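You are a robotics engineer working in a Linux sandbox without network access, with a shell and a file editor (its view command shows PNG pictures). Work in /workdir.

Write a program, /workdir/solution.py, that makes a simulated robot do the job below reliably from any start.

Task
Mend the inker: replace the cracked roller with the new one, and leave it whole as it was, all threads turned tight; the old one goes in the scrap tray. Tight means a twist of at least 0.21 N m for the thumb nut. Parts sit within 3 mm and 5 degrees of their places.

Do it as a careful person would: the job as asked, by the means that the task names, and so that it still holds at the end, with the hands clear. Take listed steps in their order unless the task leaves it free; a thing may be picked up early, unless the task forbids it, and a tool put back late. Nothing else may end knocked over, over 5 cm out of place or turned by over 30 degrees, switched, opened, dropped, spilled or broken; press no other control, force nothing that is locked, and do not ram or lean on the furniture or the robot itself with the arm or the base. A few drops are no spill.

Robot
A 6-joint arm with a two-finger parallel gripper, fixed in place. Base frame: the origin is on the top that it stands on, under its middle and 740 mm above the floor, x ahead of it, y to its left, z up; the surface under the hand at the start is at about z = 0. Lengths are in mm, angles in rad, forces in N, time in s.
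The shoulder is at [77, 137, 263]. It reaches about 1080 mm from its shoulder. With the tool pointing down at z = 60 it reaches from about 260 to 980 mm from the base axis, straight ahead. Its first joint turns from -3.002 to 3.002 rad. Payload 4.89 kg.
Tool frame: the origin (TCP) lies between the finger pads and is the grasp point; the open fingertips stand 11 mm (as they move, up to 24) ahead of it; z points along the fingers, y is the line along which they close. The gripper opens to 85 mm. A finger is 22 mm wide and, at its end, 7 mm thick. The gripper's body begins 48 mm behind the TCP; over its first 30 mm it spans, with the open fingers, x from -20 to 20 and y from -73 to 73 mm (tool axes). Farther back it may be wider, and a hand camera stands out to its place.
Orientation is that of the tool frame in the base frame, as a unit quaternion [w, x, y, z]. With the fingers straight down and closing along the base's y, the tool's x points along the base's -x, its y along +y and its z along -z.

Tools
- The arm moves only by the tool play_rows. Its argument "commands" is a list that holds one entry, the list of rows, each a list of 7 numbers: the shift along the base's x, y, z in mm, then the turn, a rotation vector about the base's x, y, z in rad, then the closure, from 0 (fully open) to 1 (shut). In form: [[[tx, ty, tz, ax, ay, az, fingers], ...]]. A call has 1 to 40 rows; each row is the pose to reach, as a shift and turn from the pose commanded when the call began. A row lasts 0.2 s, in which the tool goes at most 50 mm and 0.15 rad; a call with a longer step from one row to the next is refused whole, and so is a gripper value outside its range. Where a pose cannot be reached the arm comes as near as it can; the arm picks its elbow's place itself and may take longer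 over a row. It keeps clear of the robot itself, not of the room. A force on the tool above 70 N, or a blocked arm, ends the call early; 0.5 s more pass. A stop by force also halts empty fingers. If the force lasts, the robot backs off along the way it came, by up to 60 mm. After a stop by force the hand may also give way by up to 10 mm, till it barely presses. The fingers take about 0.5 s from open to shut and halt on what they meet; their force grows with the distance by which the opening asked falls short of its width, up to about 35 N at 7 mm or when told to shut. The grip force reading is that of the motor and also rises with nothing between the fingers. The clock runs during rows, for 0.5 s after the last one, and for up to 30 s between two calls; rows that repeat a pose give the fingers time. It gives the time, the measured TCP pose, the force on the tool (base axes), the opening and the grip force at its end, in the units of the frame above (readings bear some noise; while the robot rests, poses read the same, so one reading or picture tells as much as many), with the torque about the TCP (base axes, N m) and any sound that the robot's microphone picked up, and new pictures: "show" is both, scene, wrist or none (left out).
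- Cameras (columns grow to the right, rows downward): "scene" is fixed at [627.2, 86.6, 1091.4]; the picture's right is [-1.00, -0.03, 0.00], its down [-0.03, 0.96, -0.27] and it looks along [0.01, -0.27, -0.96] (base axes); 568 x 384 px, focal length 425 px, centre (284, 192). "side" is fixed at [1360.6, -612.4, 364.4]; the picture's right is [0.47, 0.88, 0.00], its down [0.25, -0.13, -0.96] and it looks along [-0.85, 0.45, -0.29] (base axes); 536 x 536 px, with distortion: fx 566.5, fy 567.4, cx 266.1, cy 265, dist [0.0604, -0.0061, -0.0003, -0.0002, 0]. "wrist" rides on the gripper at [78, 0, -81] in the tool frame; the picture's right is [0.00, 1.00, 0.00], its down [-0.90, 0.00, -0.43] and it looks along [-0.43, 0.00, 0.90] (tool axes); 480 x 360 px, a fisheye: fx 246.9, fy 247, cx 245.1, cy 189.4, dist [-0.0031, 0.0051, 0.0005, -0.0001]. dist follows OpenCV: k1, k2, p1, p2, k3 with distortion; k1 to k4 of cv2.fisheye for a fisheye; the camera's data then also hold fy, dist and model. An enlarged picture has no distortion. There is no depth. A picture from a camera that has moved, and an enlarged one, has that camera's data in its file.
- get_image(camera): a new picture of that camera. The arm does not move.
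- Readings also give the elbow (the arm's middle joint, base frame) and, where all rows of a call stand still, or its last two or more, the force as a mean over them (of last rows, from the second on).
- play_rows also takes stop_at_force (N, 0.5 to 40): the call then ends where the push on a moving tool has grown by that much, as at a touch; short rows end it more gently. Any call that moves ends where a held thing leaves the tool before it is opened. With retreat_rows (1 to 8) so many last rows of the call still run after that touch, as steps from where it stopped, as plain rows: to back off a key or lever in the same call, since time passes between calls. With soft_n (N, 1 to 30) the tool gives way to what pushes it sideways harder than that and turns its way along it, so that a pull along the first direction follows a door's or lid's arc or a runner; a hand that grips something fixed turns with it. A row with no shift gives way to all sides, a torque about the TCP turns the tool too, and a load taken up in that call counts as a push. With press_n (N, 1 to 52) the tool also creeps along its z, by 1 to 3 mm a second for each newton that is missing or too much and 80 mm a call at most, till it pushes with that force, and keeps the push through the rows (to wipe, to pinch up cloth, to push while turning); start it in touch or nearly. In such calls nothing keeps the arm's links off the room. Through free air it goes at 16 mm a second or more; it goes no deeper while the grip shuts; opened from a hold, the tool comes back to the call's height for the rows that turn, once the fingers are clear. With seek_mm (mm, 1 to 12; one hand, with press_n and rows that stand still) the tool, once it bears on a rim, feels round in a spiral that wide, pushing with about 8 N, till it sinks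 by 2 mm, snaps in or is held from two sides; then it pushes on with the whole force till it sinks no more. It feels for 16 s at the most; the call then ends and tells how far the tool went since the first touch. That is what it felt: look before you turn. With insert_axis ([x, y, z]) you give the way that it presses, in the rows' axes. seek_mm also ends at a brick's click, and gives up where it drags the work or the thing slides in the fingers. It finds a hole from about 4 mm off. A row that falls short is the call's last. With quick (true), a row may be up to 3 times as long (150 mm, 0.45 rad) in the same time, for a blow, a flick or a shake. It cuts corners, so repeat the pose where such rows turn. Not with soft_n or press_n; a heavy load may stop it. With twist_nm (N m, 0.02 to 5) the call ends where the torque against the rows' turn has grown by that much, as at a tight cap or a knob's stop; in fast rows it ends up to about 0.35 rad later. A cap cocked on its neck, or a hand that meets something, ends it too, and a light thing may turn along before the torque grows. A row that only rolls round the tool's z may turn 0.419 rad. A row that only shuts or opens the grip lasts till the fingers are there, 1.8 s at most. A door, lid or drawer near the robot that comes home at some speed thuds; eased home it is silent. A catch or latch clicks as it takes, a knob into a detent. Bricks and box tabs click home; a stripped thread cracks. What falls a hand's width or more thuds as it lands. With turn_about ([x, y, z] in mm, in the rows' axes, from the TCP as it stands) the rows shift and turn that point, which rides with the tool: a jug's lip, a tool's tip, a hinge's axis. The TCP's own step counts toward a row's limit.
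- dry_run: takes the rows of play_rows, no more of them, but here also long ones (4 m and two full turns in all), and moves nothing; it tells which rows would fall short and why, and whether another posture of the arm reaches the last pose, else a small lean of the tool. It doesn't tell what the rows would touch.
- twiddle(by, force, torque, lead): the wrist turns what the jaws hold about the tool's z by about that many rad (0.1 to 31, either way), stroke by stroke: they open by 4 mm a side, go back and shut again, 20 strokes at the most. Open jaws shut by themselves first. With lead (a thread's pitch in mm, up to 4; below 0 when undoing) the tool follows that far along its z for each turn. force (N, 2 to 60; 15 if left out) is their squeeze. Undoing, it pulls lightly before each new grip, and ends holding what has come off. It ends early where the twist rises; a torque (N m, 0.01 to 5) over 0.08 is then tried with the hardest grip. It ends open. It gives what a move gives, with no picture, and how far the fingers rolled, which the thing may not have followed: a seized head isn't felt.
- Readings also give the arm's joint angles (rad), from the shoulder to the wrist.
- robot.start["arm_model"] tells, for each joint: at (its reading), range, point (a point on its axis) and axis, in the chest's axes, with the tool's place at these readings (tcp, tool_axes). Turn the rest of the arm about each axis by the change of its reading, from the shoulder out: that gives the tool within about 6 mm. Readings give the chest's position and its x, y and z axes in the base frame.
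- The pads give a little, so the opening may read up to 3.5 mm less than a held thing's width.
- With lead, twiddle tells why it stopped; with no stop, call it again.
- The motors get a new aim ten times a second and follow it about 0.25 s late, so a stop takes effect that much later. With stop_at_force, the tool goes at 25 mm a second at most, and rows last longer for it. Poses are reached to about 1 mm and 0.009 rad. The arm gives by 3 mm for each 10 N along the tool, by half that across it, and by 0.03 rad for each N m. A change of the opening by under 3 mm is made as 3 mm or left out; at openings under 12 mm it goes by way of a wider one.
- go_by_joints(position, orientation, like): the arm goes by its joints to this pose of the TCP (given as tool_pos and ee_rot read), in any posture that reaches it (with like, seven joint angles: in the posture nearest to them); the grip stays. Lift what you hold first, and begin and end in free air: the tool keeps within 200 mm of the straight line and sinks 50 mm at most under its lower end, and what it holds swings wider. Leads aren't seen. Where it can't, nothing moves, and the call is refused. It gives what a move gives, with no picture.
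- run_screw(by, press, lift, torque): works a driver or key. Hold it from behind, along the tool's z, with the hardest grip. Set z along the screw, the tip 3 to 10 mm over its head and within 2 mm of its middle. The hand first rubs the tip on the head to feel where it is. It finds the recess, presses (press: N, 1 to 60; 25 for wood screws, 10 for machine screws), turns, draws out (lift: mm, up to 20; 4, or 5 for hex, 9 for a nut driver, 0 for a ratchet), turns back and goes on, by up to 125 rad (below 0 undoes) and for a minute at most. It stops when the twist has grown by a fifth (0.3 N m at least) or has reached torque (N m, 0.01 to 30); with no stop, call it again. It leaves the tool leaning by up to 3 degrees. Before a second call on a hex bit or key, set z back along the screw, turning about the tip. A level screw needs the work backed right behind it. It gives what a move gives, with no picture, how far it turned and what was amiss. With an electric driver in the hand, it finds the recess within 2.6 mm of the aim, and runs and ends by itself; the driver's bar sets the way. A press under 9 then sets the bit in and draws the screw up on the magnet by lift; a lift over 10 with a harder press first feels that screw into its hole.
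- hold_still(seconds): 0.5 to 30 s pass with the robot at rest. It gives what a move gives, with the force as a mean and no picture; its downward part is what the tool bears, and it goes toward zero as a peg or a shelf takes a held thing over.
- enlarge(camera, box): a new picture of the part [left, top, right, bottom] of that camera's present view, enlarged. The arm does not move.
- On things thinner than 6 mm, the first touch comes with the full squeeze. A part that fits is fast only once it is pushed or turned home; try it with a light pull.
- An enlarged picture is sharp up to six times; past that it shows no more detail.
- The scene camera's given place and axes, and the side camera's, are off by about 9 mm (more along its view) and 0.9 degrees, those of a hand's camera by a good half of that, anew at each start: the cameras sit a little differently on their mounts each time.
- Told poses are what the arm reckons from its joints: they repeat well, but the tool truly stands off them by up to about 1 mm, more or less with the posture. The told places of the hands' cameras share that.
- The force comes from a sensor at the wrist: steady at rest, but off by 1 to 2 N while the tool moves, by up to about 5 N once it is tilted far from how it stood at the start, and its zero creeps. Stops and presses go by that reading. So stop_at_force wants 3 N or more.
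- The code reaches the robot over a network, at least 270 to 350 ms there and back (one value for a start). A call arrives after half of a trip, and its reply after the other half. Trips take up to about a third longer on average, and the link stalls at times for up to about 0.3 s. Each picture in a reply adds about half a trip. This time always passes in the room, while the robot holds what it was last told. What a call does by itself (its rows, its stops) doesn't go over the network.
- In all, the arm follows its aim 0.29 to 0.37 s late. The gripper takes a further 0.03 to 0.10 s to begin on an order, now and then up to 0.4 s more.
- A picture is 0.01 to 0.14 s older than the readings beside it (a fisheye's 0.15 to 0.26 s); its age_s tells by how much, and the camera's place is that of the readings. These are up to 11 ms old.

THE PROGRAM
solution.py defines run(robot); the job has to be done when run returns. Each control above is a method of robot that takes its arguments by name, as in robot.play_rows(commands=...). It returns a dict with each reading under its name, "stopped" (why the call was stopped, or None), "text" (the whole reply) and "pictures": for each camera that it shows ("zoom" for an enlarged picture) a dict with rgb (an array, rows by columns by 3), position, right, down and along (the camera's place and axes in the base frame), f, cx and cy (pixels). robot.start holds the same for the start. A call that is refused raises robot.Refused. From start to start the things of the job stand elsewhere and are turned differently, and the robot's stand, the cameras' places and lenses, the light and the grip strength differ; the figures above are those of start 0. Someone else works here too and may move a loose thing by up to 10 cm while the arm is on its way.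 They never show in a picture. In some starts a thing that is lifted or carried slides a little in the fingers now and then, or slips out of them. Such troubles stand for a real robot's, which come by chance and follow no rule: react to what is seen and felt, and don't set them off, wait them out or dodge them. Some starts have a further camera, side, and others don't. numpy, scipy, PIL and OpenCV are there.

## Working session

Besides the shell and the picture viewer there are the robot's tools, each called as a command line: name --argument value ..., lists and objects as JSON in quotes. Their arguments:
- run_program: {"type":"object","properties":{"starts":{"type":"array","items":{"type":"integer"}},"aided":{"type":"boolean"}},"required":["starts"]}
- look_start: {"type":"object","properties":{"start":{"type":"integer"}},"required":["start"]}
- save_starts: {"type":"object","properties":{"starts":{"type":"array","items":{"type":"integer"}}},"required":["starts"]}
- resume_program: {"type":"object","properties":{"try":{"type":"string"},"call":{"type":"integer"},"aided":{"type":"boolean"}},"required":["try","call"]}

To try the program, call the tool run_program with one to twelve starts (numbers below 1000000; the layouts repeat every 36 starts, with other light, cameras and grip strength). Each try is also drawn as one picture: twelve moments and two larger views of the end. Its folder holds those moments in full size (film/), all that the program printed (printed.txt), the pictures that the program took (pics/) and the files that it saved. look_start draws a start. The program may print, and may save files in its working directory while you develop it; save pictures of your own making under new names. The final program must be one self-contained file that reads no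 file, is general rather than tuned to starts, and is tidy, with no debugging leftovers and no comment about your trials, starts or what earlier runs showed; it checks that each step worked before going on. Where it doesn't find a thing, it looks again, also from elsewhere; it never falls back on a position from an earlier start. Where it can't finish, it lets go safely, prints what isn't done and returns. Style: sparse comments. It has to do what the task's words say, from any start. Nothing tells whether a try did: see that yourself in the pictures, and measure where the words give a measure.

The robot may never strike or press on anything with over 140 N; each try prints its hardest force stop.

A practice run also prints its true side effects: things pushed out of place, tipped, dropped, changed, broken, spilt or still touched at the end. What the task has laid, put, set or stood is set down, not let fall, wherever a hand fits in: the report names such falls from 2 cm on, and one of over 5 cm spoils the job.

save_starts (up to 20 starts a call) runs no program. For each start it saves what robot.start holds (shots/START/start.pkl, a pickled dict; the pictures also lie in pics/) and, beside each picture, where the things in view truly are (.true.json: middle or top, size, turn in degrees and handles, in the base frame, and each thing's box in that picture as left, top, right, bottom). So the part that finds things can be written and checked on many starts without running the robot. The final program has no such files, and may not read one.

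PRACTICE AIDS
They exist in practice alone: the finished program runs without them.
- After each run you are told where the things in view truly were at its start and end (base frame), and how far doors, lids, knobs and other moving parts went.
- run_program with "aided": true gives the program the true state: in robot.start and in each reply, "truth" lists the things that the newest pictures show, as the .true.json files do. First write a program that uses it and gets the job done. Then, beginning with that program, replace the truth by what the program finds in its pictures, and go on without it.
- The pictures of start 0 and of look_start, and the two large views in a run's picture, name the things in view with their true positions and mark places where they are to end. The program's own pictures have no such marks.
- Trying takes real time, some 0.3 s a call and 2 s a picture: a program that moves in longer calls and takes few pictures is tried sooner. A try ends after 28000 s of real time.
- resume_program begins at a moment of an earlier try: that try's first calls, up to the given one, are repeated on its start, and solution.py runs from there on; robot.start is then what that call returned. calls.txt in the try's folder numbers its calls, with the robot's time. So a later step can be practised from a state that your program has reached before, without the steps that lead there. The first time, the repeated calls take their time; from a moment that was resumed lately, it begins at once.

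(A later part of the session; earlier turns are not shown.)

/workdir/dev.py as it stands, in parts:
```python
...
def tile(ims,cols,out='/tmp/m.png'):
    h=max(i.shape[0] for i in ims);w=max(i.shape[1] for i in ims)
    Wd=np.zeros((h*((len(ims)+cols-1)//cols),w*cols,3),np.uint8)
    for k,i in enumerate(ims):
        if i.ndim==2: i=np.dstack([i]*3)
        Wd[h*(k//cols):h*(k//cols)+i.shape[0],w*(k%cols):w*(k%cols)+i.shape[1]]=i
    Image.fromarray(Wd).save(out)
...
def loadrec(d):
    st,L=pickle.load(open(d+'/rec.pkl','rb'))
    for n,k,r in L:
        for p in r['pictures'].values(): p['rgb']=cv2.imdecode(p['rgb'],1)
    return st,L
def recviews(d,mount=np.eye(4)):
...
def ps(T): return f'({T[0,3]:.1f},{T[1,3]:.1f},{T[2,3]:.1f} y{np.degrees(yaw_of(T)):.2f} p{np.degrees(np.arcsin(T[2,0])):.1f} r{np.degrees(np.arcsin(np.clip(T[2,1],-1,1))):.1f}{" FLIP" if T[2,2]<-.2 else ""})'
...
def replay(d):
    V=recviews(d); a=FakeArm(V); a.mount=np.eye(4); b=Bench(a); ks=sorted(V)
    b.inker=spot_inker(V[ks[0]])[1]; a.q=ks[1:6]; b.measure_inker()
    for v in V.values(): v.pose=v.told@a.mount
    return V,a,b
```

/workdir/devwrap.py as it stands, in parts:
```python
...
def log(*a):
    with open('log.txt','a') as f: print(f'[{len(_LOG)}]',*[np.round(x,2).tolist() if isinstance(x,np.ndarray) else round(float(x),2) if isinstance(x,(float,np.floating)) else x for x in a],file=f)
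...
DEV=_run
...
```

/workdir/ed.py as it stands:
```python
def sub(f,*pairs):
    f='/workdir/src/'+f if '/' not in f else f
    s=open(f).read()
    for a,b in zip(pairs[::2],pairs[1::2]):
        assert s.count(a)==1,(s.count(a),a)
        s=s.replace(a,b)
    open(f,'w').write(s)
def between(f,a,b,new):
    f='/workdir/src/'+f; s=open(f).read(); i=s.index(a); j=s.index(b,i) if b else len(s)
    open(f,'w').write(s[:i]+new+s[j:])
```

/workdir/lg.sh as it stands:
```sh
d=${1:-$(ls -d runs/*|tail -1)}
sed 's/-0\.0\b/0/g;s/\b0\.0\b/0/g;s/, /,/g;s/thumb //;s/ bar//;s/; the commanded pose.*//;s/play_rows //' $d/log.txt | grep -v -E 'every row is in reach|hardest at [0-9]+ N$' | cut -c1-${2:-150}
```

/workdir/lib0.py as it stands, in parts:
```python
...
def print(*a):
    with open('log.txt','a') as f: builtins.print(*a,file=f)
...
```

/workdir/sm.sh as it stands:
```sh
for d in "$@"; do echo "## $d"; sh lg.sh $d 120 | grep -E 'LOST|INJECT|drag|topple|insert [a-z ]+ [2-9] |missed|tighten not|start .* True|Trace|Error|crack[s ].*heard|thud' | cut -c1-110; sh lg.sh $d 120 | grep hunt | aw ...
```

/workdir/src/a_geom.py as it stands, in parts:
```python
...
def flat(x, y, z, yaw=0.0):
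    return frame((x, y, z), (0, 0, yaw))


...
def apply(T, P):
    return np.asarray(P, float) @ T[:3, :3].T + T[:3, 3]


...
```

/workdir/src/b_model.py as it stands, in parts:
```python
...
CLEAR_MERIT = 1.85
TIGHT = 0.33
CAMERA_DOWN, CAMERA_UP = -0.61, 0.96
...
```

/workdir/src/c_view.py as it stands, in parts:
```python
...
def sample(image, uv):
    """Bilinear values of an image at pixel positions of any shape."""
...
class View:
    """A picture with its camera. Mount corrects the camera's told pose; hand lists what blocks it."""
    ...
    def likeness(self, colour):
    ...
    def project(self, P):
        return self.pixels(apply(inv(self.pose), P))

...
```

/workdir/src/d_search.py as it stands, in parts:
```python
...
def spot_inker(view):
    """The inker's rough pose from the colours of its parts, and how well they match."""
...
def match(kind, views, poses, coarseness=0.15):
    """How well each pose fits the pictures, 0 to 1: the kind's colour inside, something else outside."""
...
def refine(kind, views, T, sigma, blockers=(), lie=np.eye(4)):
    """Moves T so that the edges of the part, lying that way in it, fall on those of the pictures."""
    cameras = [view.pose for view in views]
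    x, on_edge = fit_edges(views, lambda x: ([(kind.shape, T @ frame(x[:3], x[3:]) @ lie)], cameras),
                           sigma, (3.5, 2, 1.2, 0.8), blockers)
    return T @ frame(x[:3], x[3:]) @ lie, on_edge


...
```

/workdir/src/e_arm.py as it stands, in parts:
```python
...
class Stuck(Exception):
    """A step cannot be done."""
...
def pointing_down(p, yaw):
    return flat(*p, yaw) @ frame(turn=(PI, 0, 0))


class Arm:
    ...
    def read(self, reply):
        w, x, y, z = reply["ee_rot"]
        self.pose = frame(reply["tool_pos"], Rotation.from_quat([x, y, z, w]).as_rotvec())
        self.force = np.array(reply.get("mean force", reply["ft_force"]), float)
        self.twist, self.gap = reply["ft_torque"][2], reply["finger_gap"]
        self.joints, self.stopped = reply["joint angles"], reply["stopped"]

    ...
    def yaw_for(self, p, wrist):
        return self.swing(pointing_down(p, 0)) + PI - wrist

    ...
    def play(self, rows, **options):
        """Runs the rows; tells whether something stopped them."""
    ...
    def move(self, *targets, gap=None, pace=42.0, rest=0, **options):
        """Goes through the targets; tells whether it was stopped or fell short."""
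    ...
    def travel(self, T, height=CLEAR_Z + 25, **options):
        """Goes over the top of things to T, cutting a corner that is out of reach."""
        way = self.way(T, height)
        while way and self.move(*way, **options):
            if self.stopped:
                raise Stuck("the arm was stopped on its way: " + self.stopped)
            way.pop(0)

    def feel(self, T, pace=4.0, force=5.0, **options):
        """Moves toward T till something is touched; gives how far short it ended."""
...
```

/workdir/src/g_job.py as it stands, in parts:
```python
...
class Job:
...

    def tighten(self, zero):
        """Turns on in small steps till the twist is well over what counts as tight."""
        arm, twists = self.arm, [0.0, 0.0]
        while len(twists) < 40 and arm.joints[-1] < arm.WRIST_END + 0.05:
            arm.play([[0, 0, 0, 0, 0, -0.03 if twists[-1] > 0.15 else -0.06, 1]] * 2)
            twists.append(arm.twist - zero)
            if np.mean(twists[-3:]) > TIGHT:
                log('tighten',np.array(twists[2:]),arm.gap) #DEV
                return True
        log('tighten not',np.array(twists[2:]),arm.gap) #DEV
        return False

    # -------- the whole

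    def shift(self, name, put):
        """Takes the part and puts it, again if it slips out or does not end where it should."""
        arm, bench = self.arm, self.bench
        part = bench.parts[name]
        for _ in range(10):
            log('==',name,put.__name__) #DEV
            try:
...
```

```bash
cd /workdir && cat > /tmp/e.py <<'EOF'
from ed import *
between('g_job.py','    def tighten(self, zero):','    # -------- the whole','''    def tighten(self, zero):
        """Turns on in small steps till the twist is well over what counts as tight, or the fingers slip round."""
        arm, twists, most = self.arm, [0.0] * 3, 0.0
        while most < 1.62 * TIGHT and len(twists) < 45:
            if arm.joints[-1] > arm.WRIST_END + 0.05:
                log('tighten not',np.array(twists[3:]),arm.gap) #DEV
                return False
            arm.play([[0, 0, 0, 0, 0, -0.03 if twists[-1] > 0.15 else -0.06, 1]] * 2)
            twists.append(arm.twist - zero)
            most = max(most, np.mean(twists[-4:]))
        log('tighten',np.array(twists[3:]),arm.gap) #DEV
        return most > 1.35 * TIGHT

''')
sub('b_model.py','TIGHT = 0.33','TIGHT = 0.21')
EOF
PYTHONPATH=. python3 /tmp/e.py; sh build.sh
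```

```text
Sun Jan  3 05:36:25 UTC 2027
```

run_program --starts '[58,59,60,61,62,63,64,65,66,67,68,69]' --aided true

```text
start 58: the program ran to its end; ended at 1129 s after 536 calls; force stops 0; side effects: none; picture: runs/025_start58/film.png
truly, at the start (base frame, mm): damper roller middle [453.0, -70.0, 42.0], turned 135.0 degrees; new roller middle [455.0, 220.0, 19.0], turned 91.0 degrees; copper rider middle [474.0, -50.0, 60.0], turned 135.0 degrees; keeper bar middle [542.0, -117.0, 78.0], turned 135.0 degrees; keeper bar middle [406.0, 18.0, 78.0], turned 135.0 degrees; finger guard middle [520.0, -3.0, 86.0], turned 135.0 degrees; thumb nut middle [588.0, -71.0, 95.0], turned 135.0 degrees; thumb nut middle [453.0, 65.0, 95.0], turned 135.0 degrees; cracked roller middle [494.0, -29.0, 42.0], turned 135.0 degrees; scrap tray inside top [658.0, -304.0, 4.0], turned 135.0 degrees; inker leaflet middle [363.0, -256.0, 133.0], turned 134.0 degrees; chemical bottle middle [587.0, -643.0, 107.0], turned 125.0 degrees
truly, at the end (base frame, mm): damper roller middle [453.0, -70.0, 42.0], turned 135.0 degrees; new roller middle [494.0, -29.0, 42.0], turned 135.0 degrees; copper rider middle [474.0, -50.0, 60.0], turned 135.0 degrees; keeper bar middle [542.0, -117.0, 78.0], turned 135.0 degrees; keeper bar middle [406.0, 19.0, 78.0], turned 135.0 degrees; finger guard middle [521.0, -3.0, 86.0], turned 135.0 degrees; thumb nut middle [588.0, -71.0, 95.0], turned -65.0 degrees; thumb nut middle [453.0, 65.0, 95.0], turned -75.0 degrees; cracked roller middle [661.0, -306.0, 23.0], turned 135.0 degrees; scrap tray inside top [658.0, -304.0, 4.0], turned 135.0 degrees; scrap tray middle [658.0, -304.0, 15.0], turned 135.0 degrees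; inker leaflet middle [363.0, -256.0, 133.0], turned 134.0 degrees; chemical bottle middle [587.0, -643.0, 107.0], turned 125.0 degrees
The inker is mended.

start 59: the program ran to its end; ended at 62 s after 56 calls; force stops 0; side effects: none; picture: runs/025_start59/film.png
truly, at the start (base frame, mm): damper roller middle [271.0, -520.0, 42.0], turned 90.0 degrees; new roller middle [406.0, -319.0, 27.0], turned 10.0 degrees; copper rider middle [300.0, -520.0, 60.0], turned 90.0 degrees; keeper bar middle [300.0, -616.0, 78.0], turned 90.0 degrees; keeper bar middle [300.0, -424.0, 78.0], turned 90.0 degrees; finger guard middle [366.0, -520.0, 86.0], turned 90.0 degrees; thumb nut middle [366.0, -616.0, 95.0], turned 90.0 degrees; thumb nut middle [366.0, -424.0, 95.0], turned 90.0 degrees; cracked roller middle [329.0, -520.0, 42.0], turned 90.0 degrees; scrap tray inside top [250.0, -830.0, 4.0], turned 90.0 degrees
truly, at the end (base frame, mm): damper roller middle [271.0, -520.0, 42.0], turned 90.0 degrees; new roller middle [406.0, -319.0, 27.0], turned 10.0 degrees; copper rider middle [300.0, -520.0, 60.0], turned 90.0 degrees; keeper bar middle [300.0, -616.0, 78.0], turned 90.0 degrees; keeper bar middle [300.0, -424.0, 78.0], turned 90.0 degrees; finger guard middle [366.0, -520.0, 86.0], turned 90.0 degrees; thumb nut middle [366.0, -616.0, 95.0], turned 90.0 degrees; thumb nut middle [366.0, -424.0, 95.0], turned 90.0 degrees; cracked roller middle [329.0, -520.0, 42.0], turned 90.0 degrees; scrap tray inside top [250.0, -830.0, 4.0], turned 90.0 degrees; inker leaflet middle [3.0, -643.0, 133.0], turned 80.0 degrees
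Stopped: the inker was not found. Not done: find the inker; measure the inker; look over the table; take off the first thumb nut; take off the second thumb nut; look over the table; take off the finger guard; take off the first keeper bar; take off the second keeper bar; take off the copper rider; look over the table; put the cracked roller in the scrap tray; fit the new roller; refit the copper rider; refit the second keeper bar; refit the first keeper bar; refit the finger guard; screw the second thumb nut tight; screw the first thumb nut tight; check the scrap tray.

start 60: the program ran to its end; ended at 1143 s after 538 calls; force stops 0; side effects: none; picture: runs/025_start60/film.png
truly, at the start (base frame, mm): damper roller middle [524.0, -141.0, 42.0], turned 135.0 degrees; new roller middle [522.0, 95.0, 19.0], turned 115.0 degrees; copper rider middle [544.0, -120.0, 60.0], turned 135.0 degrees; keeper bar middle [612.0, -188.0, 78.0], turned 135.0 degrees; keeper bar middle [477.0, -52.0, 78.0], turned 135.0 degrees; finger guard middle [591.0, -74.0, 86.0], turned 135.0 degrees; thumb nut middle [659.0, -141.0, 95.0], turned 135.0 degrees; thumb nut middle [523.0, -6.0, 95.0], turned 135.0 degrees; cracked roller middle [565.0, -100.0, 42.0], turned 135.0 degrees; scrap tray inside top [728.0, -375.0, 4.0], turned 135.0 degrees; inker leaflet middle [346.0, -297.0, 133.0], turned 135.0 degrees
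truly, at the end (base frame, mm): damper roller middle [524.0, -141.0, 42.0], turned 135.0 degrees; new roller middle [565.0, -99.0, 42.0], turned 135.0 degrees; copper rider middle [545.0, -121.0, 60.0], turned 135.0 degrees; keeper bar middle [613.0, -188.0, 78.0], turned 135.0 degrees; keeper bar middle [477.0, -52.0, 78.0], turned 135.0 degrees; finger guard middle [591.0, -74.0, 86.0], turned 135.0 degrees; thumb nut middle [659.0, -141.0, 95.0], turned -84.0 degrees; thumb nut middle [523.0, -6.0, 95.0], turned -65.0 degrees; cracked roller middle [731.0, -376.0, 23.0], turned 134.0 degrees; scrap tray inside top [728.0, -375.0, 4.0], turned 135.0 degrees; scrap tray middle [728.0, -375.0, 15.0], turned 135.0 degrees; chemical bottle middle [658.0, -714.0, 107.0], turned 125.0 degrees; inker leaflet middle [346.0, -297.0, 133.0], turned 135.0 degrees
The inker is mended.

start 61: the program ran to its end; ended at 1099 s after 508 calls; force stops 0; side effects: none; picture: runs/025_start61/film.png
truly, at the start (base frame, mm): damper roller middle [524.0, -141.0, 42.0], turned 135.0 degrees; new roller middle [432.0, 157.0, 27.0], turned -151.0 degrees; copper rider middle [544.0, -120.0, 60.0], turned 135.0 degrees; keeper bar middle [612.0, -188.0, 78.0], turned 135.0 degrees; keeper bar middle [477.0, -52.0, 78.0], turned 135.0 degrees; finger guard middle [591.0, -74.0, 86.0], turned 135.0 degrees; thumb nut middle [659.0, -141.0, 95.0], turned 135.0 degrees; thumb nut middle [523.0, -6.0, 95.0], turned 135.0 degrees; cracked roller middle [565.0, -100.0, 42.0], turned 135.0 degrees; scrap tray inside top [728.0, -375.0, 4.0], turned 135.0 degrees; roller cradle middle [369.0, 185.0, 19.0], turned 103.0 degrees
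truly, at the end (base frame, mm): damper roller middle [524.0, -141.0, 42.0], turned 135.0 degrees; new roller middle [565.0, -99.0, 42.0], turned -45.0 degrees; copper rider middle [545.0, -120.0, 60.0], turned 135.0 degrees; keeper bar middle [612.0, -188.0, 78.0], turned 135.0 degrees; keeper bar middle [476.0, -52.0, 78.0], turned 135.0 degrees; finger guard middle [591.0, -73.0, 86.0], turned 135.0 degrees; thumb nut middle [659.0, -141.0, 95.0], turned -72.0 degrees; thumb nut middle [523.0, -6.0, 95.0], turned -61.0 degrees; cracked roller middle [730.0, -375.0, 23.0], turned 135.0 degrees; scrap tray inside top [728.0, -375.0, 4.0], turned 135.0 degrees; scrap tray middle [728.0, -375.0, 15.0], turned 135.0 degrees; chemical bottle middle [658.0, -714.0, 107.0], turned 125.0 degrees; inker leaflet middle [329.0, -288.0, 133.0], turned 151.0 degrees
The inker is mended.

start 62: the program ran to its end; ended at 1085 s after 496 calls; force stops 0; side effects: none; picture: runs/025_start62/film.png
truly, at the start (base frame, mm): damper roller middle [524.0, -141.0, 42.0], turned 135.0 degrees; new roller middle [483.0, 176.0, 19.0], turned -94.0 degrees; copper rider middle [544.0, -120.0, 60.0], turned 135.0 degrees; keeper bar middle [612.0, -188.0, 78.0], turned 135.0 degrees; keeper bar middle [477.0, -52.0, 78.0], turned 135.0 degrees; finger guard middle [591.0, -74.0, 86.0], turned 135.0 degrees; thumb nut middle [659.0, -141.0, 95.0], turned 135.0 degrees; thumb nut middle [523.0, -6.0, 95.0], turned 135.0 degrees; cracked roller middle [565.0, -100.0, 42.0], turned 135.0 degrees; scrap tray inside top [728.0, -375.0, 4.0], turned 135.0 degrees; inker leaflet middle [417.0, -384.0, 133.0], turned 150.0 degrees
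truly, at the end (base frame, mm): damper roller middle [524.0, -141.0, 42.0], turned 135.0 degrees; new roller middle [565.0, -100.0, 42.0], turned -45.0 degrees; copper rider middle [544.0, -120.0, 60.0], turned 135.0 degrees; keeper bar middle [613.0, -188.0, 78.0], turned 135.0 degrees; keeper bar middle [477.0, -52.0, 78.0], turned 135.0 degrees; finger guard middle [591.0, -74.0, 86.0], turned 135.0 degrees; thumb nut middle [659.0, -141.0, 95.0], turned -65.0 degrees; thumb nut middle [523.0, -6.0, 95.0], turned -61.0 degrees; cracked roller middle [728.0, -372.0, 23.0], turned 135.0 degrees; scrap tray inside top [728.0, -375.0, 4.0], turned 135.0 degrees; scrap tray middle [728.0, -375.0, 15.0], turned 135.0 degrees; inker leaflet middle [417.0, -384.0, 133.0], turned 150.0 degrees; chemical bottle middle [658.0, -714.0, 107.0], turned 125.0 degrees
The inker is mended.

start 63: the program ran to its end; ended at 1063 s after 528 calls; force stops 0; side effects: none; picture: runs/025_start63/film.png
truly, at the start (base frame, mm): damper roller middle [129.0, 520.0, 42.0], turned -90.0 degrees; new roller middle [64.0, 277.0, 27.0], turned 57.0 degrees; copper rider middle [100.0, 520.0, 60.0], turned -90.0 degrees; keeper bar middle [100.0, 616.0, 78.0], turned -90.0 degrees; keeper bar middle [100.0, 424.0, 78.0], turned -90.0 degrees; finger guard middle [34.0, 520.0, 86.0], turned -90.0 degrees; thumb nut middle [34.0, 616.0, 95.0], turned -90.0 degrees; thumb nut middle [34.0, 424.0, 95.0], turned -90.0 degrees; cracked roller middle [71.0, 520.0, 42.0], turned -90.0 degrees; scrap tray inside top [150.0, 830.0, 4.0], turned -90.0 degrees; roller cradle middle [104.0, 259.0, 19.0], turned -53.0 degrees
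truly, at the end (base frame, mm): damper roller middle [129.0, 520.0, 42.0], turned -90.0 degrees; new roller middle [71.0, 520.0, 42.0], turned 90.0 degrees; copper rider middle [100.0, 519.0, 60.0], turned -90.0 degrees; keeper bar middle [100.0, 617.0, 78.0], turned 90.0 degrees; keeper bar middle [100.0, 424.0, 78.0], turned -90.0 degrees; finger guard middle [34.0, 520.0, 86.0], turned -90.0 degrees; thumb nut middle [34.0, 616.0, 95.0], turned 58.0 degrees; thumb nut middle [34.0, 424.0, 95.0], turned 59.0 degrees; cracked roller middle [149.0, 832.0, 23.0], turned -90.0 degrees; scrap tray inside top [150.0, 830.0, 4.0], turned -90.0 degrees; scrap tray middle [150.0, 830.0, 15.0], turned -90.0 degrees; inker leaflet middle [381.0, 587.0, 133.0], turned -86.0 degrees; chemical bottle middle [440.0, 1020.0, 107.0], turned -100.0 degrees
The inker is mended.

start 64: the program ran to its end; ended at 1115 s after 525 calls; force stops 0; side effects: none; picture: runs/025_start64/film.png
truly, at the start (base frame, mm): damper roller middle [418.0, -35.0, 42.0], turned 135.0 degrees; new roller middle [290.0, 167.0, 19.0], turned -118.0 degrees; copper rider middle [438.0, -14.0, 60.0], turned 135.0 degrees; keeper bar middle [506.0, -82.0, 78.0], turned 135.0 degrees; keeper bar middle [371.0, 54.0, 78.0], turned 135.0 degrees; finger guard middle [485.0, 33.0, 86.0], turned 135.0 degrees; thumb nut middle [553.0, -35.0, 95.0], turned 135.0 degrees; thumb nut middle [417.0, 100.0, 95.0], turned 135.0 degrees; cracked roller middle [459.0, 6.0, 42.0], turned 135.0 degrees; scrap tray inside top [622.0, -269.0, 4.0], turned 135.0 degrees
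truly, at the end (base frame, mm): damper roller middle [418.0, -35.0, 42.0], turned 135.0 degrees; new roller middle [459.0, 6.0, 42.0], turned -45.0 degrees; copper rider middle [439.0, -14.0, 60.0], turned 135.0 degrees; keeper bar middle [507.0, -82.0, 78.0], turned 135.0 degrees; keeper bar middle [370.0, 54.0, 78.0], turned 135.0 degrees; finger guard middle [485.0, 33.0, 86.0], turned 135.0 degrees; thumb nut middle [553.0, -35.0, 95.0], turned -68.0 degrees; thumb nut middle [417.0, 100.0, 95.0], turned -39.0 degrees; cracked roller middle [625.0, -268.0, 23.0], turned 134.0 degrees; scrap tray inside top [622.0, -269.0, 4.0], turned 135.0 degrees; scrap tray middle [622.0, -269.0, 15.0], turned 135.0 degrees; inker leaflet middle [322.0, -266.0, 133.0], turned 130.0 degrees; chemical bottle middle [552.0, -608.0, 107.0], turned 125.0 degrees
The inker is mended.

start 65: the program ran to its end; ended at 1160 s after 557 calls; force stops 0; side effects: none; picture: runs/025_start65/film.png
truly, at the start (base frame, mm): damper roller middle [470.0, -179.0, 42.0], turned 180.0 degrees; new roller middle [226.0, -93.0, 23.0], turned 85.0 degrees; copper rider middle [470.0, -150.0, 60.0], turned 180.0 degrees; keeper bar middle [566.0, -150.0, 78.0], turned 180.0 degrees; keeper bar middle [374.0, -150.0, 78.0], turned 180.0 degrees; finger guard middle [470.0, -84.0, 86.0], turned -180.0 degrees; thumb nut middle [566.0, -84.0, 95.0], turned -180.0 degrees; thumb nut middle [374.0, -84.0, 95.0], turned -180.0 degrees; cracked roller middle [470.0, -121.0, 42.0], turned 180.0 degrees; scrap tray inside top [780.0, -200.0, 4.0], turned 180.0 degrees
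truly, at the end (base frame, mm): damper roller middle [470.0, -179.0, 42.0], turned -180.0 degrees; new roller middle [470.0, -121.0, 42.0], turned -180.0 degrees; copper rider middle [471.0, -150.0, 60.0], turned -180.0 degrees; keeper bar middle [566.0, -150.0, 78.0], turned 180.0 degrees; keeper bar middle [374.0, -150.0, 78.0], turned -180.0 degrees; finger guard middle [469.0, -84.0, 86.0], turned 180.0 degrees; thumb nut middle [566.0, -84.0, 95.0], turned 173.0 degrees; thumb nut middle [374.0, -84.0, 95.0], turned 45.0 degrees; cracked roller middle [782.0, -200.0, 23.0], turned 179.0 degrees; scrap tray inside top [780.0, -200.0, 4.0], turned 180.0 degrees; scrap tray middle [780.0, -200.0, 15.0], turned 180.0 degrees; chemical bottle middle [970.0, -490.0, 107.0], turned 170.0 degrees; inker leaflet middle [534.0, -451.0, 133.0], turned -174.0 degrees
The inker is mended.

start 66: the program ran to its end; ended at 1155 s after 554 calls; force stops 0; side effects: none; picture: runs/025_start66/film.png
truly, at the start (base frame, mm): damper roller middle [453.0, -141.0, 42.0], turned 135.0 degrees; new roller middle [262.0, 215.0, 26.0], turned 45.0 degrees; copper rider middle [474.0, -120.0, 60.0], turned 135.0 degrees; keeper bar middle [542.0, -188.0, 78.0], turned 135.0 degrees; keeper bar middle [406.0, -52.0, 78.0], turned 135.0 degrees; finger guard middle [520.0, -74.0, 86.0], turned 135.0 degrees; thumb nut middle [588.0, -141.0, 95.0], turned 135.0 degrees; thumb nut middle [453.0, -6.0, 95.0], turned 135.0 degrees; cracked roller middle [494.0, -100.0, 42.0], turned 135.0 degrees; scrap tray inside top [658.0, -375.0, 4.0], turned 135.0 degrees; inker leaflet middle [330.0, -382.0, 133.0], turned 137.0 degrees; scrap tray middle [658.0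, -375.0, 15.0], turned 135.0 degrees
truly, at the end (base frame, mm): damper roller middle [453.0, -141.0, 42.0], turned 135.0 degrees; new roller middle [494.0, -100.0, 42.0], turned 135.0 degrees; copper rider middle [475.0, -121.0, 60.0], turned 135.0 degrees; keeper bar middle [542.0, -188.0, 78.0], turned 135.0 degrees; keeper bar middle [406.0, -52.0, 78.0], turned 135.0 degrees; finger guard middle [521.0, -74.0, 86.0], turned 135.0 degrees; thumb nut middle [588.0, -141.0, 95.0], turned -75.0 degrees; thumb nut middle [453.0, -6.0, 95.0], turned -77.0 degrees; cracked roller middle [661.0, -381.0, 23.0], turned 134.0 degrees; scrap tray inside top [660.0, -379.0, 4.0], turned 135.0 degrees; scrap tray middle [660.0, -379.0, 15.0], turned 135.0 degrees; inker leaflet middle [330.0, -382.0, 133.0], turned 137.0 degrees; chemical bottle middle [587.0, -714.0, 107.0], turned 125.0 degrees
The inker is mended.

start 67: the program ran to its end; ended at 1090 s after 495 calls; force stops 0; side effects: none; picture: runs/025_start67/film.png
truly, at the start (base frame, mm): damper roller middle [489.0, -105.0, 42.0], turned 135.0 degrees; new roller middle [374.0, 203.0, 19.0], turned -52.0 degrees; copper rider middle [509.0, -85.0, 60.0], turned 135.0 degrees; keeper bar middle [577.0, -153.0, 78.0], turned 135.0 degrees; keeper bar middle [441.0, -17.0, 78.0], turned 135.0 degrees; finger guard middle [556.0, -38.0, 86.0], turned 135.0 degrees; thumb nut middle [624.0, -106.0, 95.0], turned 135.0 degrees; thumb nut middle [488.0, 30.0, 95.0], turned 135.0 degrees; cracked roller middle [530.0, -64.0, 42.0], turned 135.0 degrees; scrap tray inside top [693.0, -339.0, 4.0], turned 135.0 degrees; inker leaflet middle [368.0, -352.0, 133.0], turned 138.0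 degrees
truly, at the end (base frame, mm): damper roller middle [489.0, -105.0, 42.0], turned 135.0 degrees; new roller middle [530.0, -64.0, 42.0], turned -45.0 degrees; copper rider middle [510.0, -85.0, 60.0], turned 135.0 degrees; keeper bar middle [577.0, -153.0, 78.0], turned 135.0 degrees; keeper bar middle [442.0, -17.0, 78.0], turned 135.0 degrees; finger guard middle [556.0, -38.0, 86.0], turned 135.0 degrees; thumb nut middle [624.0, -106.0, 95.0], turned -69.0 degrees; thumb nut middle [488.0, 30.0, 95.0], turned -57.0 degrees; cracked roller middle [695.0, -340.0, 23.0], turned 135.0 degrees; scrap tray inside top [693.0, -339.0, 4.0], turned 135.0 degrees; scrap tray middle [693.0, -339.0, 15.0], turned 135.0 degrees; inker leaflet middle [368.0, -352.0, 133.0], turned 138.0 degrees; chemical bottle middle [622.0, -679.0, 107.0], turned 125.0 degrees
The inker is mended.

start 68: the program ran to its end; ended at 1083 s after 498 calls; force stops 0; side effects: none; picture: runs/025_start68/film.png
truly, at the start (base frame, mm): damper roller middle [321.0, -420.0, 42.0], turned 90.0 degrees; new roller middle [472.0, -372.0, 19.0], turned -74.0 degrees; copper rider middle [350.0, -420.0, 60.0], turned 90.0 degrees; keeper bar middle [350.0, -516.0, 78.0], turned 90.0 degrees; keeper bar middle [350.0, -324.0, 78.0], turned 90.0 degrees; finger guard middle [416.0, -420.0, 86.0], turned 90.0 degrees; thumb nut middle [416.0, -516.0, 95.0], turned 90.0 degrees; thumb nut middle [416.0, -324.0, 95.0], turned 90.0 degrees; cracked roller middle [379.0, -420.0, 42.0], turned 90.0 degrees; scrap tray inside top [300.0, -730.0, 4.0], turned 90.0 degrees
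truly, at the end (base frame, mm): damper roller middle [321.0, -420.0, 42.0], turned 90.0 degrees; new roller middle [379.0, -419.0, 42.0], turned -90.0 degrees; copper rider middle [350.0, -420.0, 60.0], turned 90.0 degrees; keeper bar middle [350.0, -516.0, 78.0], turned 90.0 degrees; keeper bar middle [351.0, -324.0, 78.0], turned 90.0 degrees; finger guard middle [416.0, -420.0, 86.0], turned 90.0 degrees; thumb nut middle [416.0, -516.0, 95.0], turned -109.0 degrees; thumb nut middle [416.0, -324.0, 95.0], turned -101.0 degrees; cracked roller middle [301.0, -731.0, 23.0], turned 90.0 degrees; scrap tray inside top [300.0, -730.0, 4.0], turned 90.0 degrees; scrap tray middle [300.0, -730.0, 15.0], turned 90.0 degrees; inker leaflet middle [82.0, -460.0, 133.0], turned 80.0 degrees; chemical bottle middle [10.0, -920.0, 107.0], turned 80.0 degrees
The inker is mended.

start 69: the program ran to its end; ended at 1034 s after 500 calls; force stops 0; side effects: none; picture: runs/025_start69/film.png
truly, at the start (base frame, mm): damper roller middle [453.0, -141.0, 42.0], turned 135.0 degrees; new roller middle [414.0, 124.0, 19.0], turned -58.0 degrees; copper rider middle [474.0, -120.0, 60.0], turned 135.0 degrees; keeper bar middle [542.0, -188.0, 78.0], turned 135.0 degrees; keeper bar middle [406.0, -52.0, 78.0], turned 135.0 degrees; finger guard middle [520.0, -74.0, 86.0], turned 135.0 degrees; thumb nut middle [588.0, -141.0, 95.0], turned 135.0 degrees; thumb nut middle [453.0, -6.0, 95.0], turned 135.0 degrees; cracked roller middle [494.0, -100.0, 42.0], turned 135.0 degrees; scrap tray inside top [658.0, -375.0, 4.0], turned 135.0 degrees
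truly, at the end (base frame, mm): damper roller middle [453.0, -141.0, 42.0], turned 135.0 degrees; new roller middle [494.0, -99.0, 42.0], turned -45.0 degrees; copper rider middle [474.0, -121.0, 60.0], turned 135.0 degrees; keeper bar middle [541.0, -188.0, 78.0], turned 135.0 degrees; keeper bar middle [406.0, -52.0, 78.0], turned 135.0 degrees; finger guard middle [521.0, -74.0, 86.0], turned 135.0 degrees; thumb nut middle [588.0, -141.0, 95.0], turned -63.0 degrees; thumb nut middle [453.0, -6.0, 95.0], turned -65.0 degrees; cracked roller middle [660.0, -376.0, 23.0], turned 134.0 degrees; scrap tray inside top [658.0, -375.0, 4.0], turned 135.0 degrees; scrap tray middle [658.0, -375.0, 15.0], turned 135.0 degrees; chemical bottle middle [587.0, -714.0, 107.0], turned 125.0 degrees; inker leaflet middle [296.0, -304.0, 133.0], turned 138.0 degrees
The inker is mended.
```

```bash
cd /workdir; cat runs/025_*/printed.txt; sh sm.sh runs/025_*
```

```text
The inker is mended.
Stopped: the inker was not found. Not done: find the inker; measure the inker; look over the table; take off the first thumb nut; take off the second thumb nut; look over the table; take off the finger guard; take off the first keeper bar; take off the second keeper bar; take off the copper rider; look over the table; put the cracked roller in the scrap tray; fit the new roller; refit the copper rider; refit the second keeper bar; refit the first keeper bar; refit the finger guard; screw the second thumb nut tight; screw the first thumb nut tight; check the scrap tray.
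The inker is mended.
The inker is mended.
The inker is mended.
The inker is mended.
The inker is mended.
The inker is mended.
The inker is mended.
The inker is mended.
The inker is mended.
The inker is mended.
## runs/025_start58
[270] LOST copper rider (771.3,-119.1,56.7 y135.2 p-0.4 r-0.1 FLIP)
[281] hunt copper rider 1.84 (797.7,-91.6,12.6 y135.3 p-0.6 r0) ERR [-0.3,1.4,-2.4] t147
## runs/025_start59
## runs/025_start60
[335] missed 0 30.1
[345] hunt first keeper 1.59 (829.1,-186.0,4.9 y134.4 p1.7 r5.0) ERR [0.1,0,0.9] t0
## runs/025_start61
## runs/025_start62
## runs/025_start63
[324] LOST first keeper (42.9,792.6,140.5 y-89.8 p-0.2 r-0.1 FLIP)
## runs/025_start64
[373] hunt second nut 1.49 (403.2,233.5,5.1 y19.9 p-15.0 r-2.6) ERR [-1.1,-0.7,-3.4] t0
## runs/025_start65
[373] hunt finger guard 0.87 (643.8,42.7,1.1 y0.3 p0.4 r8.9 FLIP) ERR [-0.2,-0.3,-1.9] t0
## runs/025_start66
[169] LOST first keeper (618.3,-188.6,143.5 y44.9 p0.2 r-0.3 FLIP)
[336] drag (602.2,-226.0,33.3 y-67.5 p0.0 r0.0 FLIP) [30.0,-0.01,0] 8.73
[180] hunt first keeper 1.55 (598.5,-225.9,3.1 y16.0 p0.5 r0.7) ERR [-0.5,0.1,-0.9] t0
[304] hunt second keeper 1.46 (362.4,54.4,4.8 y44.7 p-0.2 r10.1 FLIP) ERR [1.4,0.4,0.8] t0
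## runs/025_start67
## runs/025_start68
## runs/025_start69
```

```bash
cd /workdir && cat > /tmp/t1.py <<'EOF'
exec(open('/workdir/dev.py').read())
st,L=loadrec('runs/025_start59')
V=recviews('runs/025_start59')
ims=[]
for c,p in st['pictures'].items():
    v=View(p); s,T=spot_inker(v); print(c,s,T is not None and ps(T)); ims.append(v.rgb)
for k,v in V.items():
    s,T=spot_inker(v); print(k,round(s,2),T is not None and ps(T)); ims.append(v.rgb)
V2=recviews('runs/025_start65'); 
tile([ims[0],ims[-1],ims[len(st['pictures'])],V2[373].rgb],2)
EOF
python3 /tmp/t1.py; sh lg.sh runs/025_start65 | grep -E 'guard|nut' | grep -E 'sight|hunt|grip|down'
```

```text
scene 0.949927 (299.7,-519.3,0.0 y-0.50 p0.0 r0.0)
wrist 0.8802237 (300.3,-524.9,0.0 y0.46 p0.0 r0.0)
side 0.8180783 (305.3,-522.4,0.0 y-0.24 p0.0 r0.0)
4 0.44 (300.4,-553.3,0.0 y3.52 p0.0 r0.0)
9 0.43 (299.6,-555.3,0.0 y5.02 p0.0 r0.0)
13 0.43 (300.3,-554.7,0.0 y4.65 p0.0 r0.0)
18 0.42 (299.8,-552.4,0.0 y3.11 p0.0 r0.0)
22 0.42 (299.0,-552.4,0.0 y3.42 p0.0 r0.0)
27 0.42 (299.0,-552.4,0.0 y3.42 p0.0 r0.0)
31 0.41 (298.9,-552.5,0.0 y3.41 p0.0 r0.0)
36 0.42 (299.0,-552.4,0.0 y3.42 p0.0 r0.0)
40 0.42 (299.3,-553.0,0.0 y3.49 p0.0 r0.0)
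45 0.42 (299.2,-552.6,0.0 y3.47 p0.0 r0.0)
49 0.42 (299.2,-552.5,0.0 y3.58 p0.0 r0.0)
54 0.42 (299.7,-552.3,0.0 y3.47 p0.0 r0.0)
[67] grip first nut 1.43 (-0.7,0.4,-18.6 y0 p0 r0.2) ERR [-0.4,0.2,0.2] t0
[70] grip first nut 1.42 (-0.7,0.3,-18.6 y0.0 p-0.3 r0.1) ERR [0.3,0.4,0.1] t0
[76] sight first nut 1.54 (619.9,-31.8,7.7 y-89.9 p0.7 r-0.4) ERR [-0.1,0.1,-0.8] t0
[129] grip second nut 1.38 (-0.1,0.3,-18.2 y0.0 p0.3 r0.0) ERR [0.2,0,0.1] t0
[133] grip second nut 1.34 (-0.1,0.4,-18.3 y0.0 p0.2 r0.2) ERR [-0.9,-0.3,0.3] t0
[139] sight second nut 1.76 (410.6,-17.1,4.5 y68.5 p-18.7 r-7.1) ERR [-0.3,-3.6,-3.9] t0
[149] grip finger guard 1.44 (-0.4,0.3,-19.2 y0.0 p-0.1 r-0.1) ERR [0.2,-0.2,-0.8] t0
[152] grip finger guard 1.42 (-0.3,0.3,-19.3 y0.0 p-0.1 r-0.1) ERR [0.5,-0.5,-0.9] t0
[158] sight finger guard 1.88 (559.7,25.3,2.4 y-179.9 p-0.1 r0.0) ERR [-0.3,-0.7,-0.6] t0
[359] sight finger guard 1.85 (559.5,25.2,2.0 y-179.9 p-0.1 r0.1) ERR [-0.5,-0.8,-1.0] t0
[363] sight finger guard 0.54 (546.0,32.2,13.0 y180.0 p-0.3 r89.7) ERR [-98.0,-10.8,10.0] t0
[367] sight finger guard 0.89 (570.7,42.6,2.4 y-179.8 p0.1 r-1.0) ERR [-73.3,-0.4,-0.6] t0
[373] hunt finger guard 0.87 (643.8,42.7,1.1 y0.3 p0.4 r8.9 FLIP) ERR [-0.2,-0.3,-1.9] t0
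[373] hunt finger guard 0.86 (643.8,42.7,1.1 y0.3 p0.4 r8.9 FLIP) ERR [-0.2,-0.3,-1.9] t0
[373] hunt finger guard 0.86 (643.8,42.7,1.1 y0.3 p0.4 r8.8 FLIP) ERR [-0.2,-0.3,-1.9] t0
[376] sight finger guard 1.85 (643.6,43.0,2.0 y-179.8 p-0.2 r0.0) ERR [-0.4,0,-1.0] t0
[380] sight finger guard 1.85 (643.8,43.0,1.9 y-179.8 p-0.3 r-0.1) ERR [-0.2,0,-1.1] t0
[385] grip finger guard 1.44 (11.6,0.2,-22.9 y0.1 p0 r-0.1) ERR [-0.7,-0.4,-0.4] t0
[387] grip finger guard 1.44 (11.5,0.3,-22.6 y0.0 p0.1 r-0.2) ERR [0,-0.1,0] t0
[389] grip finger guard 1.44 (11.5,0.3,-22.6 y0.0 p0.1 r-0.3) ERR [0.6,-0.7,-0.6] t0
[396] grip finger guard 1.38 (11.7,0.3,-22.3 y0 p-0.6 r-0.1) ERR [0.2,-0.4,-0.4] t0
[400] sight finger guard 1.79 (469.4,-84.5,85.7 y179.9 p0.3 r0.2) ERR [0.4,-0.5,-0.3] t0
[404] sight second nut 1.63 (410.6,-13.7,7.5 y4.9 p0.6 r-0.1) ERR [-0.4,0.3,-1.0] t0
[408] sight second nut 1.67 (410.5,-13.7,8.0 y25.3 p1.6 r-0.5) ERR [-0.5,0.3,-0.5] t0
[413] grip second nut 1.39 (-0.1,0.3,-16.7 y0.0 p0.4 r0.1) ERR [-0.7,0.2,0.5] t0
[416] grip second nut 1.42 (-0.1,0.3,-16.7 y0 p0.6 r0.1) ERR [-0.5,0.5,-0.3] t1
[418] grip second nut 1.43 (-0.1,0.3,-16.7 y-0.4 p0.6 r0.1) ERR [-0.4,-0.1,-0.4] t1
[476] sight first nut 1.54 (619.9,-31.7,7.3 y-55.1 p0.5 r-0.4) ERR [-0.1,0.3,-1.2] t0
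[480] sight first nut 1.6 (619.9,-32.1,8.6 y-89.9 p0.9 r-0.4) ERR [-0.1,-0.2,0.1] t0
[485] grip first nut 1.43 (-0.8,0.3,-17.6 y0 p-0.2 r0.1) ERR [-0.1,0.9,-0.3] t0
[487] grip first nut 1.42 (-0.7,0.3,-17.5 y0 p0 r0.1) ERR [-0.5,0.1,-0.2] t0
[489] grip first nut 1.38 (-0.7,0.3,-17.4 y0 p0.0 r0.1) ERR [0.2,0.2,-0.8] t0
```

View /tmp/m.png

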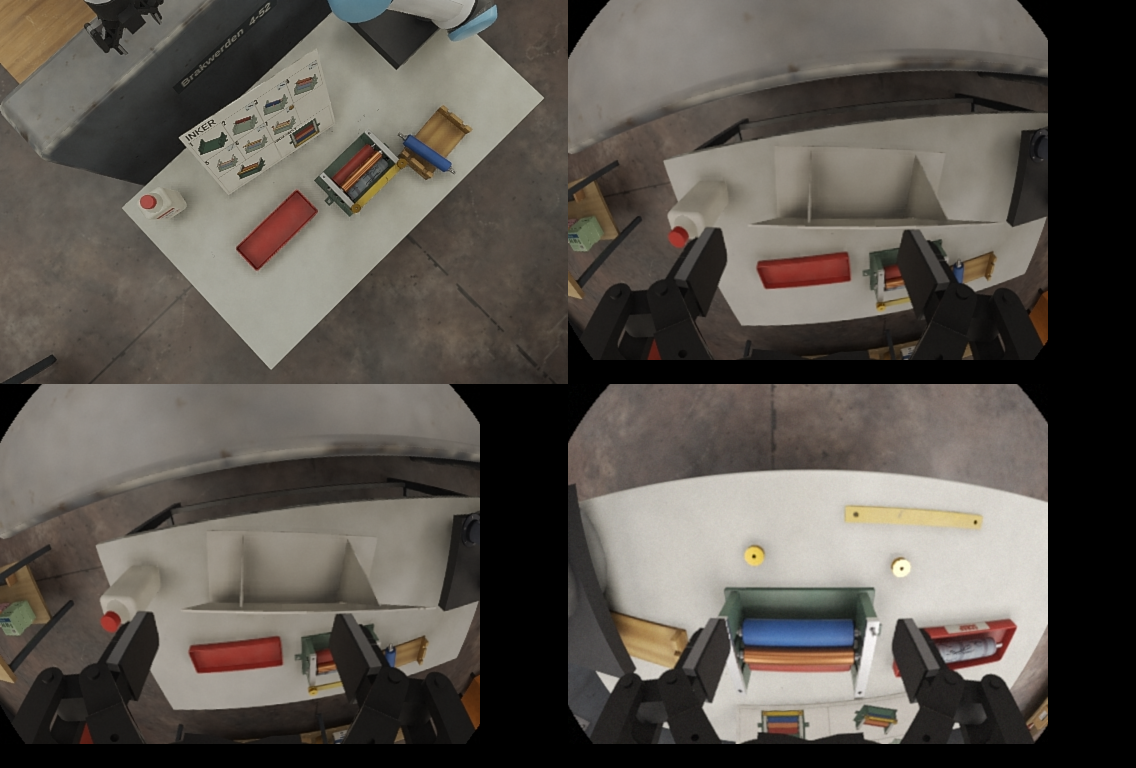

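```bash
cd /workdir && sh lg.sh runs/025_start59 250 | head -8; python3 - <<'EOF'
import pickle
st,L=pickle.load(open('/workdir/runs/025_start59/rec.pkl','rb'))
print(st['tool_pos'],st['ee_rot'],st['joint angles'],st['chest position'],st['arm_model'])
for n,k,r in L[:3]:
    if n=='play_rows': print(len(k['commands'][0]),k['commands'][0][-1],r['tool_pos'],r['joint angles'],r['text'][-300:] if 'reach' in r['text'] else '')
EOF
ls -d runs/*start23 runs/*start14 runs/*start32
```

```text
[1]   ! out of reach,approached as far as the arm can: row 3 (row 3: the arm would meet the robot's body; short by 22.0 mm and 0.105 rad)
[2]   ! out of reach,approached as far as the arm can: row 1 (row 1: the arm would meet the robot's body; short by 27.0 mm and 0.14 rad)
[3]   ! out of reach,approached as far as the arm can: row 1 (row 1: the arm would meet the robot's body; short by 27.0 mm and 0.14 rad)
[5]   ! out of reach,approached as far as the arm can: row 2 (row 2: the arm would meet the robot's body; short by 36.0 mm and 0.087 rad)
[6]   ! out of reach,approached as far as the arm can: row 1 (row 1: the arm would meet the robot's body; short by 36.0 mm and 0.087 rad)
[7]   ! out of reach,approached as far as the arm can: row 1 (row 1: the arm would meet the robot's body; short by 36.0 mm and 0.087 rad)
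[10]   ! out of reach,approached as far as the arm can: row 2 (row 2: the arm would meet the robot's body; short by 27.0 mm and 0.14 rad)
[11]   ! out of reach,approached as far as the arm can: row 1 (row 1: the arm would meet the robot's body; short by 27.0 mm and 0.14 rad)
[-219.9, -743.9, 468.4] [0.0, 0.0, 1.0, -0.001] [-2.1, 0.972, 0.0, 0.04, 1.012, 1.571, -2.101] [0.0, 0.0, 263.1] {'at': [-2.10015, 0.97197, 0.0, 0.03979, 1.01264, 1.57045, -2.1005], 'range': [[-2.96706, 2.96706], [-1.65806, 1.95477], [0.0, 0.0], [0.03491, 2.86234], [-1.15192, 4.76475], [-2.96706, 2.96706], [-3.05433, 3.05433]], 'point': [[60.0, 0.0, 0.0], [179.1, -69.7, 0.0], [179.1, -69.7, 0.0], [-111.2, -306.5, 239.6], [-279.0, -593.4, 447.5], [-169.4, -657.5, 447.5], [-219.9, -743.9, 347.6]], 'axis': [[0.0, 0.0, 1.0], [0.8631, -0.505, 0.0], [0.0, 0.0, 0.0], [0.8631, -0.505, 0.0], [-0.8631, 0.505, 0.0], [0.505, 0.8631, -0.0009], [-0.0002, -0.0009, -1.0]], 'slides': [False, False, False, False, False, False, False], 'tcp': [-220.0, -744.0, 205.6], 'tool_axes': [[-1.0, -0.0004, 0.0002], [-0.0004, 1.0, -0.0009], [-0.0002, -0.0009, -1.0]]}
23 [554.41192, 214.34371, -84.55652, 0.00019, -0.00288, -3.01338, 0.0] [-189.5, -732.1, 464.0] [-2.073, 0.764, 0.0, 0.45, 1.215, 1.573, -1.908] 70.0]
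out of reach, approached as far as the arm can: row 3 (row 3: the arm would meet the robot's body; short by 22.0 mm and 0.105 rad)
joints allow a turn about the tool's z of: [4.887, -1.047]
chest position: [0.0, 0.1, 263.1]
chest axes: [[1.0, 0.0001, 0.0], [-0.0001, 1.0, 0.0], [0.0, 0.0, 1.0]]
22 [549.21247, 212.28661, -84.0, -0.00299, 1e-05, -2.98423, 0.0] [-189.6, -731.8, 463.9] [-2.073, 0.764, 0.0, 0.45, 1.215, 1.571, -1.908] 260.9, 570.0]
out of reach, approached as far as the arm can: row 1 (row 1: the arm would meet the robot's body; short by 27.0 mm and 0.14 rad)
joints allow a turn about the tool's z of: [4.887, -1.047]
chest position: [0.0, 0.0, 263.1]
chest axes: [[1.0, 0.0, 0.0], [0.0, 1.0, 0.0], [0.0, 0.0, 1.0]]
22 [549.31247, 211.98661, -83.9, -0.0, -0.0, -2.98423, 0.0] [-189.6, -731.8, 463.9] [-2.073, 0.764, 0.0, 0.45, 1.215, 1.571, -1.908] 260.9, 570.0]
out of reach, approached as far as the arm can: row 1 (row 1: the arm would meet the robot's body; short by 27.0 mm and 0.14 rad)
joints allow a turn about the tool's z of: [4.887, -1.047]
chest position: [0.0, 0.0, 263.1]
chest axes: [[1.0, 0.0, 0.0], [0.0, 1.0, 0.0], [0.0, 0.0, 1.0]]
runs/015_start14
runs/015_start23
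runs/016_start32
runs/017_start32
```

```bash
cd /workdir && cat > /tmp/e.py <<'EOF'
from ed import *
between('e_arm.py','    def travel(self','    def feel(self','''    def travel(self, T, height=CLEAR_Z + 25, **options):
        """Goes over the top of things to T; where the arm can't go that way, it shifts first and rolls after."""
        up, over, _ = self.way(T, height)
        unrolled = pointing_down(over[:3, 3], self.yaw_for(over[:3, 3], self.joints[-1]))
        for way in ((up, over, T), (unrolled, over, T), (T,)):
            if not self.move(*way, **options):
                return
            if self.stopped:
                raise Stuck("the arm was stopped on its way: " + self.stopped)

''')
EOF
PYTHONPATH=. python3 /tmp/e.py; cat > /tmp/t1.py <<'EOF'
exec(open('/workdir/dev.py').read())
V,a,b=replay('runs/025_start65')
T=flat(643.8,42.7,3,np.radians(0.3))
for k in (371,373):
    v=V[k]; uv=v.project(apply(T,[(x,0,3) for x in (-80,-40,0,40,80)]))
    print(k,match(GUARD,[v],T[None],0.05),sample(v.hsv,uv).round(2).tolist(),refine(GUARD,[v],T,(1,1,1,.01,.01,.01))[1].mean())
    uv=v.project([(619.9,-31.8+8,13),(410.6,-13.7+8,13)]); print(sample(v.hsv,uv).round(2).tolist())
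v=V[373]
tile([cv2.resize(i,None,fx=1.3,fy=1.3) for i in [V[371].rgb,v.rgb,(255*V[371].likeness('yellow')*V[371].clear).astype(np.uint8),(255*v.likeness('yellow')*v.clear).astype(np.uint8)]],2)
EOF
python3 /tmp/t1.py
```

```text
calib 0 0.72 (469.9,-150.3,0.0 y89.96 p0.0 r0.0) (-0.1,0.9,-1.2 y-0.10 p-0.3 r0.4)
371 [0.49143388] [[48.95000076293945, 0.5099999904632568, 0.800000011920929], [50.27000045776367, 0.5299999713897705, 0.8100000023841858], [49.029998779296875, 0.49000000953674316, 0.8199999928474426], [47.75, 0.4099999964237213, 0.8299999833106995], [46.650001525878906, 0.36000001430511475, 0.8199999928474426]] 0.9928057553956835
[[48.83000183105469, 0.6700000166893005, 0.7599999904632568], [48.599998474121094, 0.6200000047683716, 0.8199999928474426]]
373 [0.18311559] [[47.15999984741211, 0.3199999928474426, 0.8399999737739563], [47.0099983215332, 0.30000001192092896, 0.8299999833106995], [46.220001220703125, 0.30000001192092896, 0.8399999737739563], [47.150001525878906, 0.30000001192092896, 0.8399999737739563], [46.11000061035156, 0.3199999928474426, 0.8199999928474426]] 0.9893992932862191
[[72.0999984741211, 0.10000000149011612, 0.9900000095367432], [48.599998474121094, 0.5699999928474426, 0.8899999856948853]]
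```

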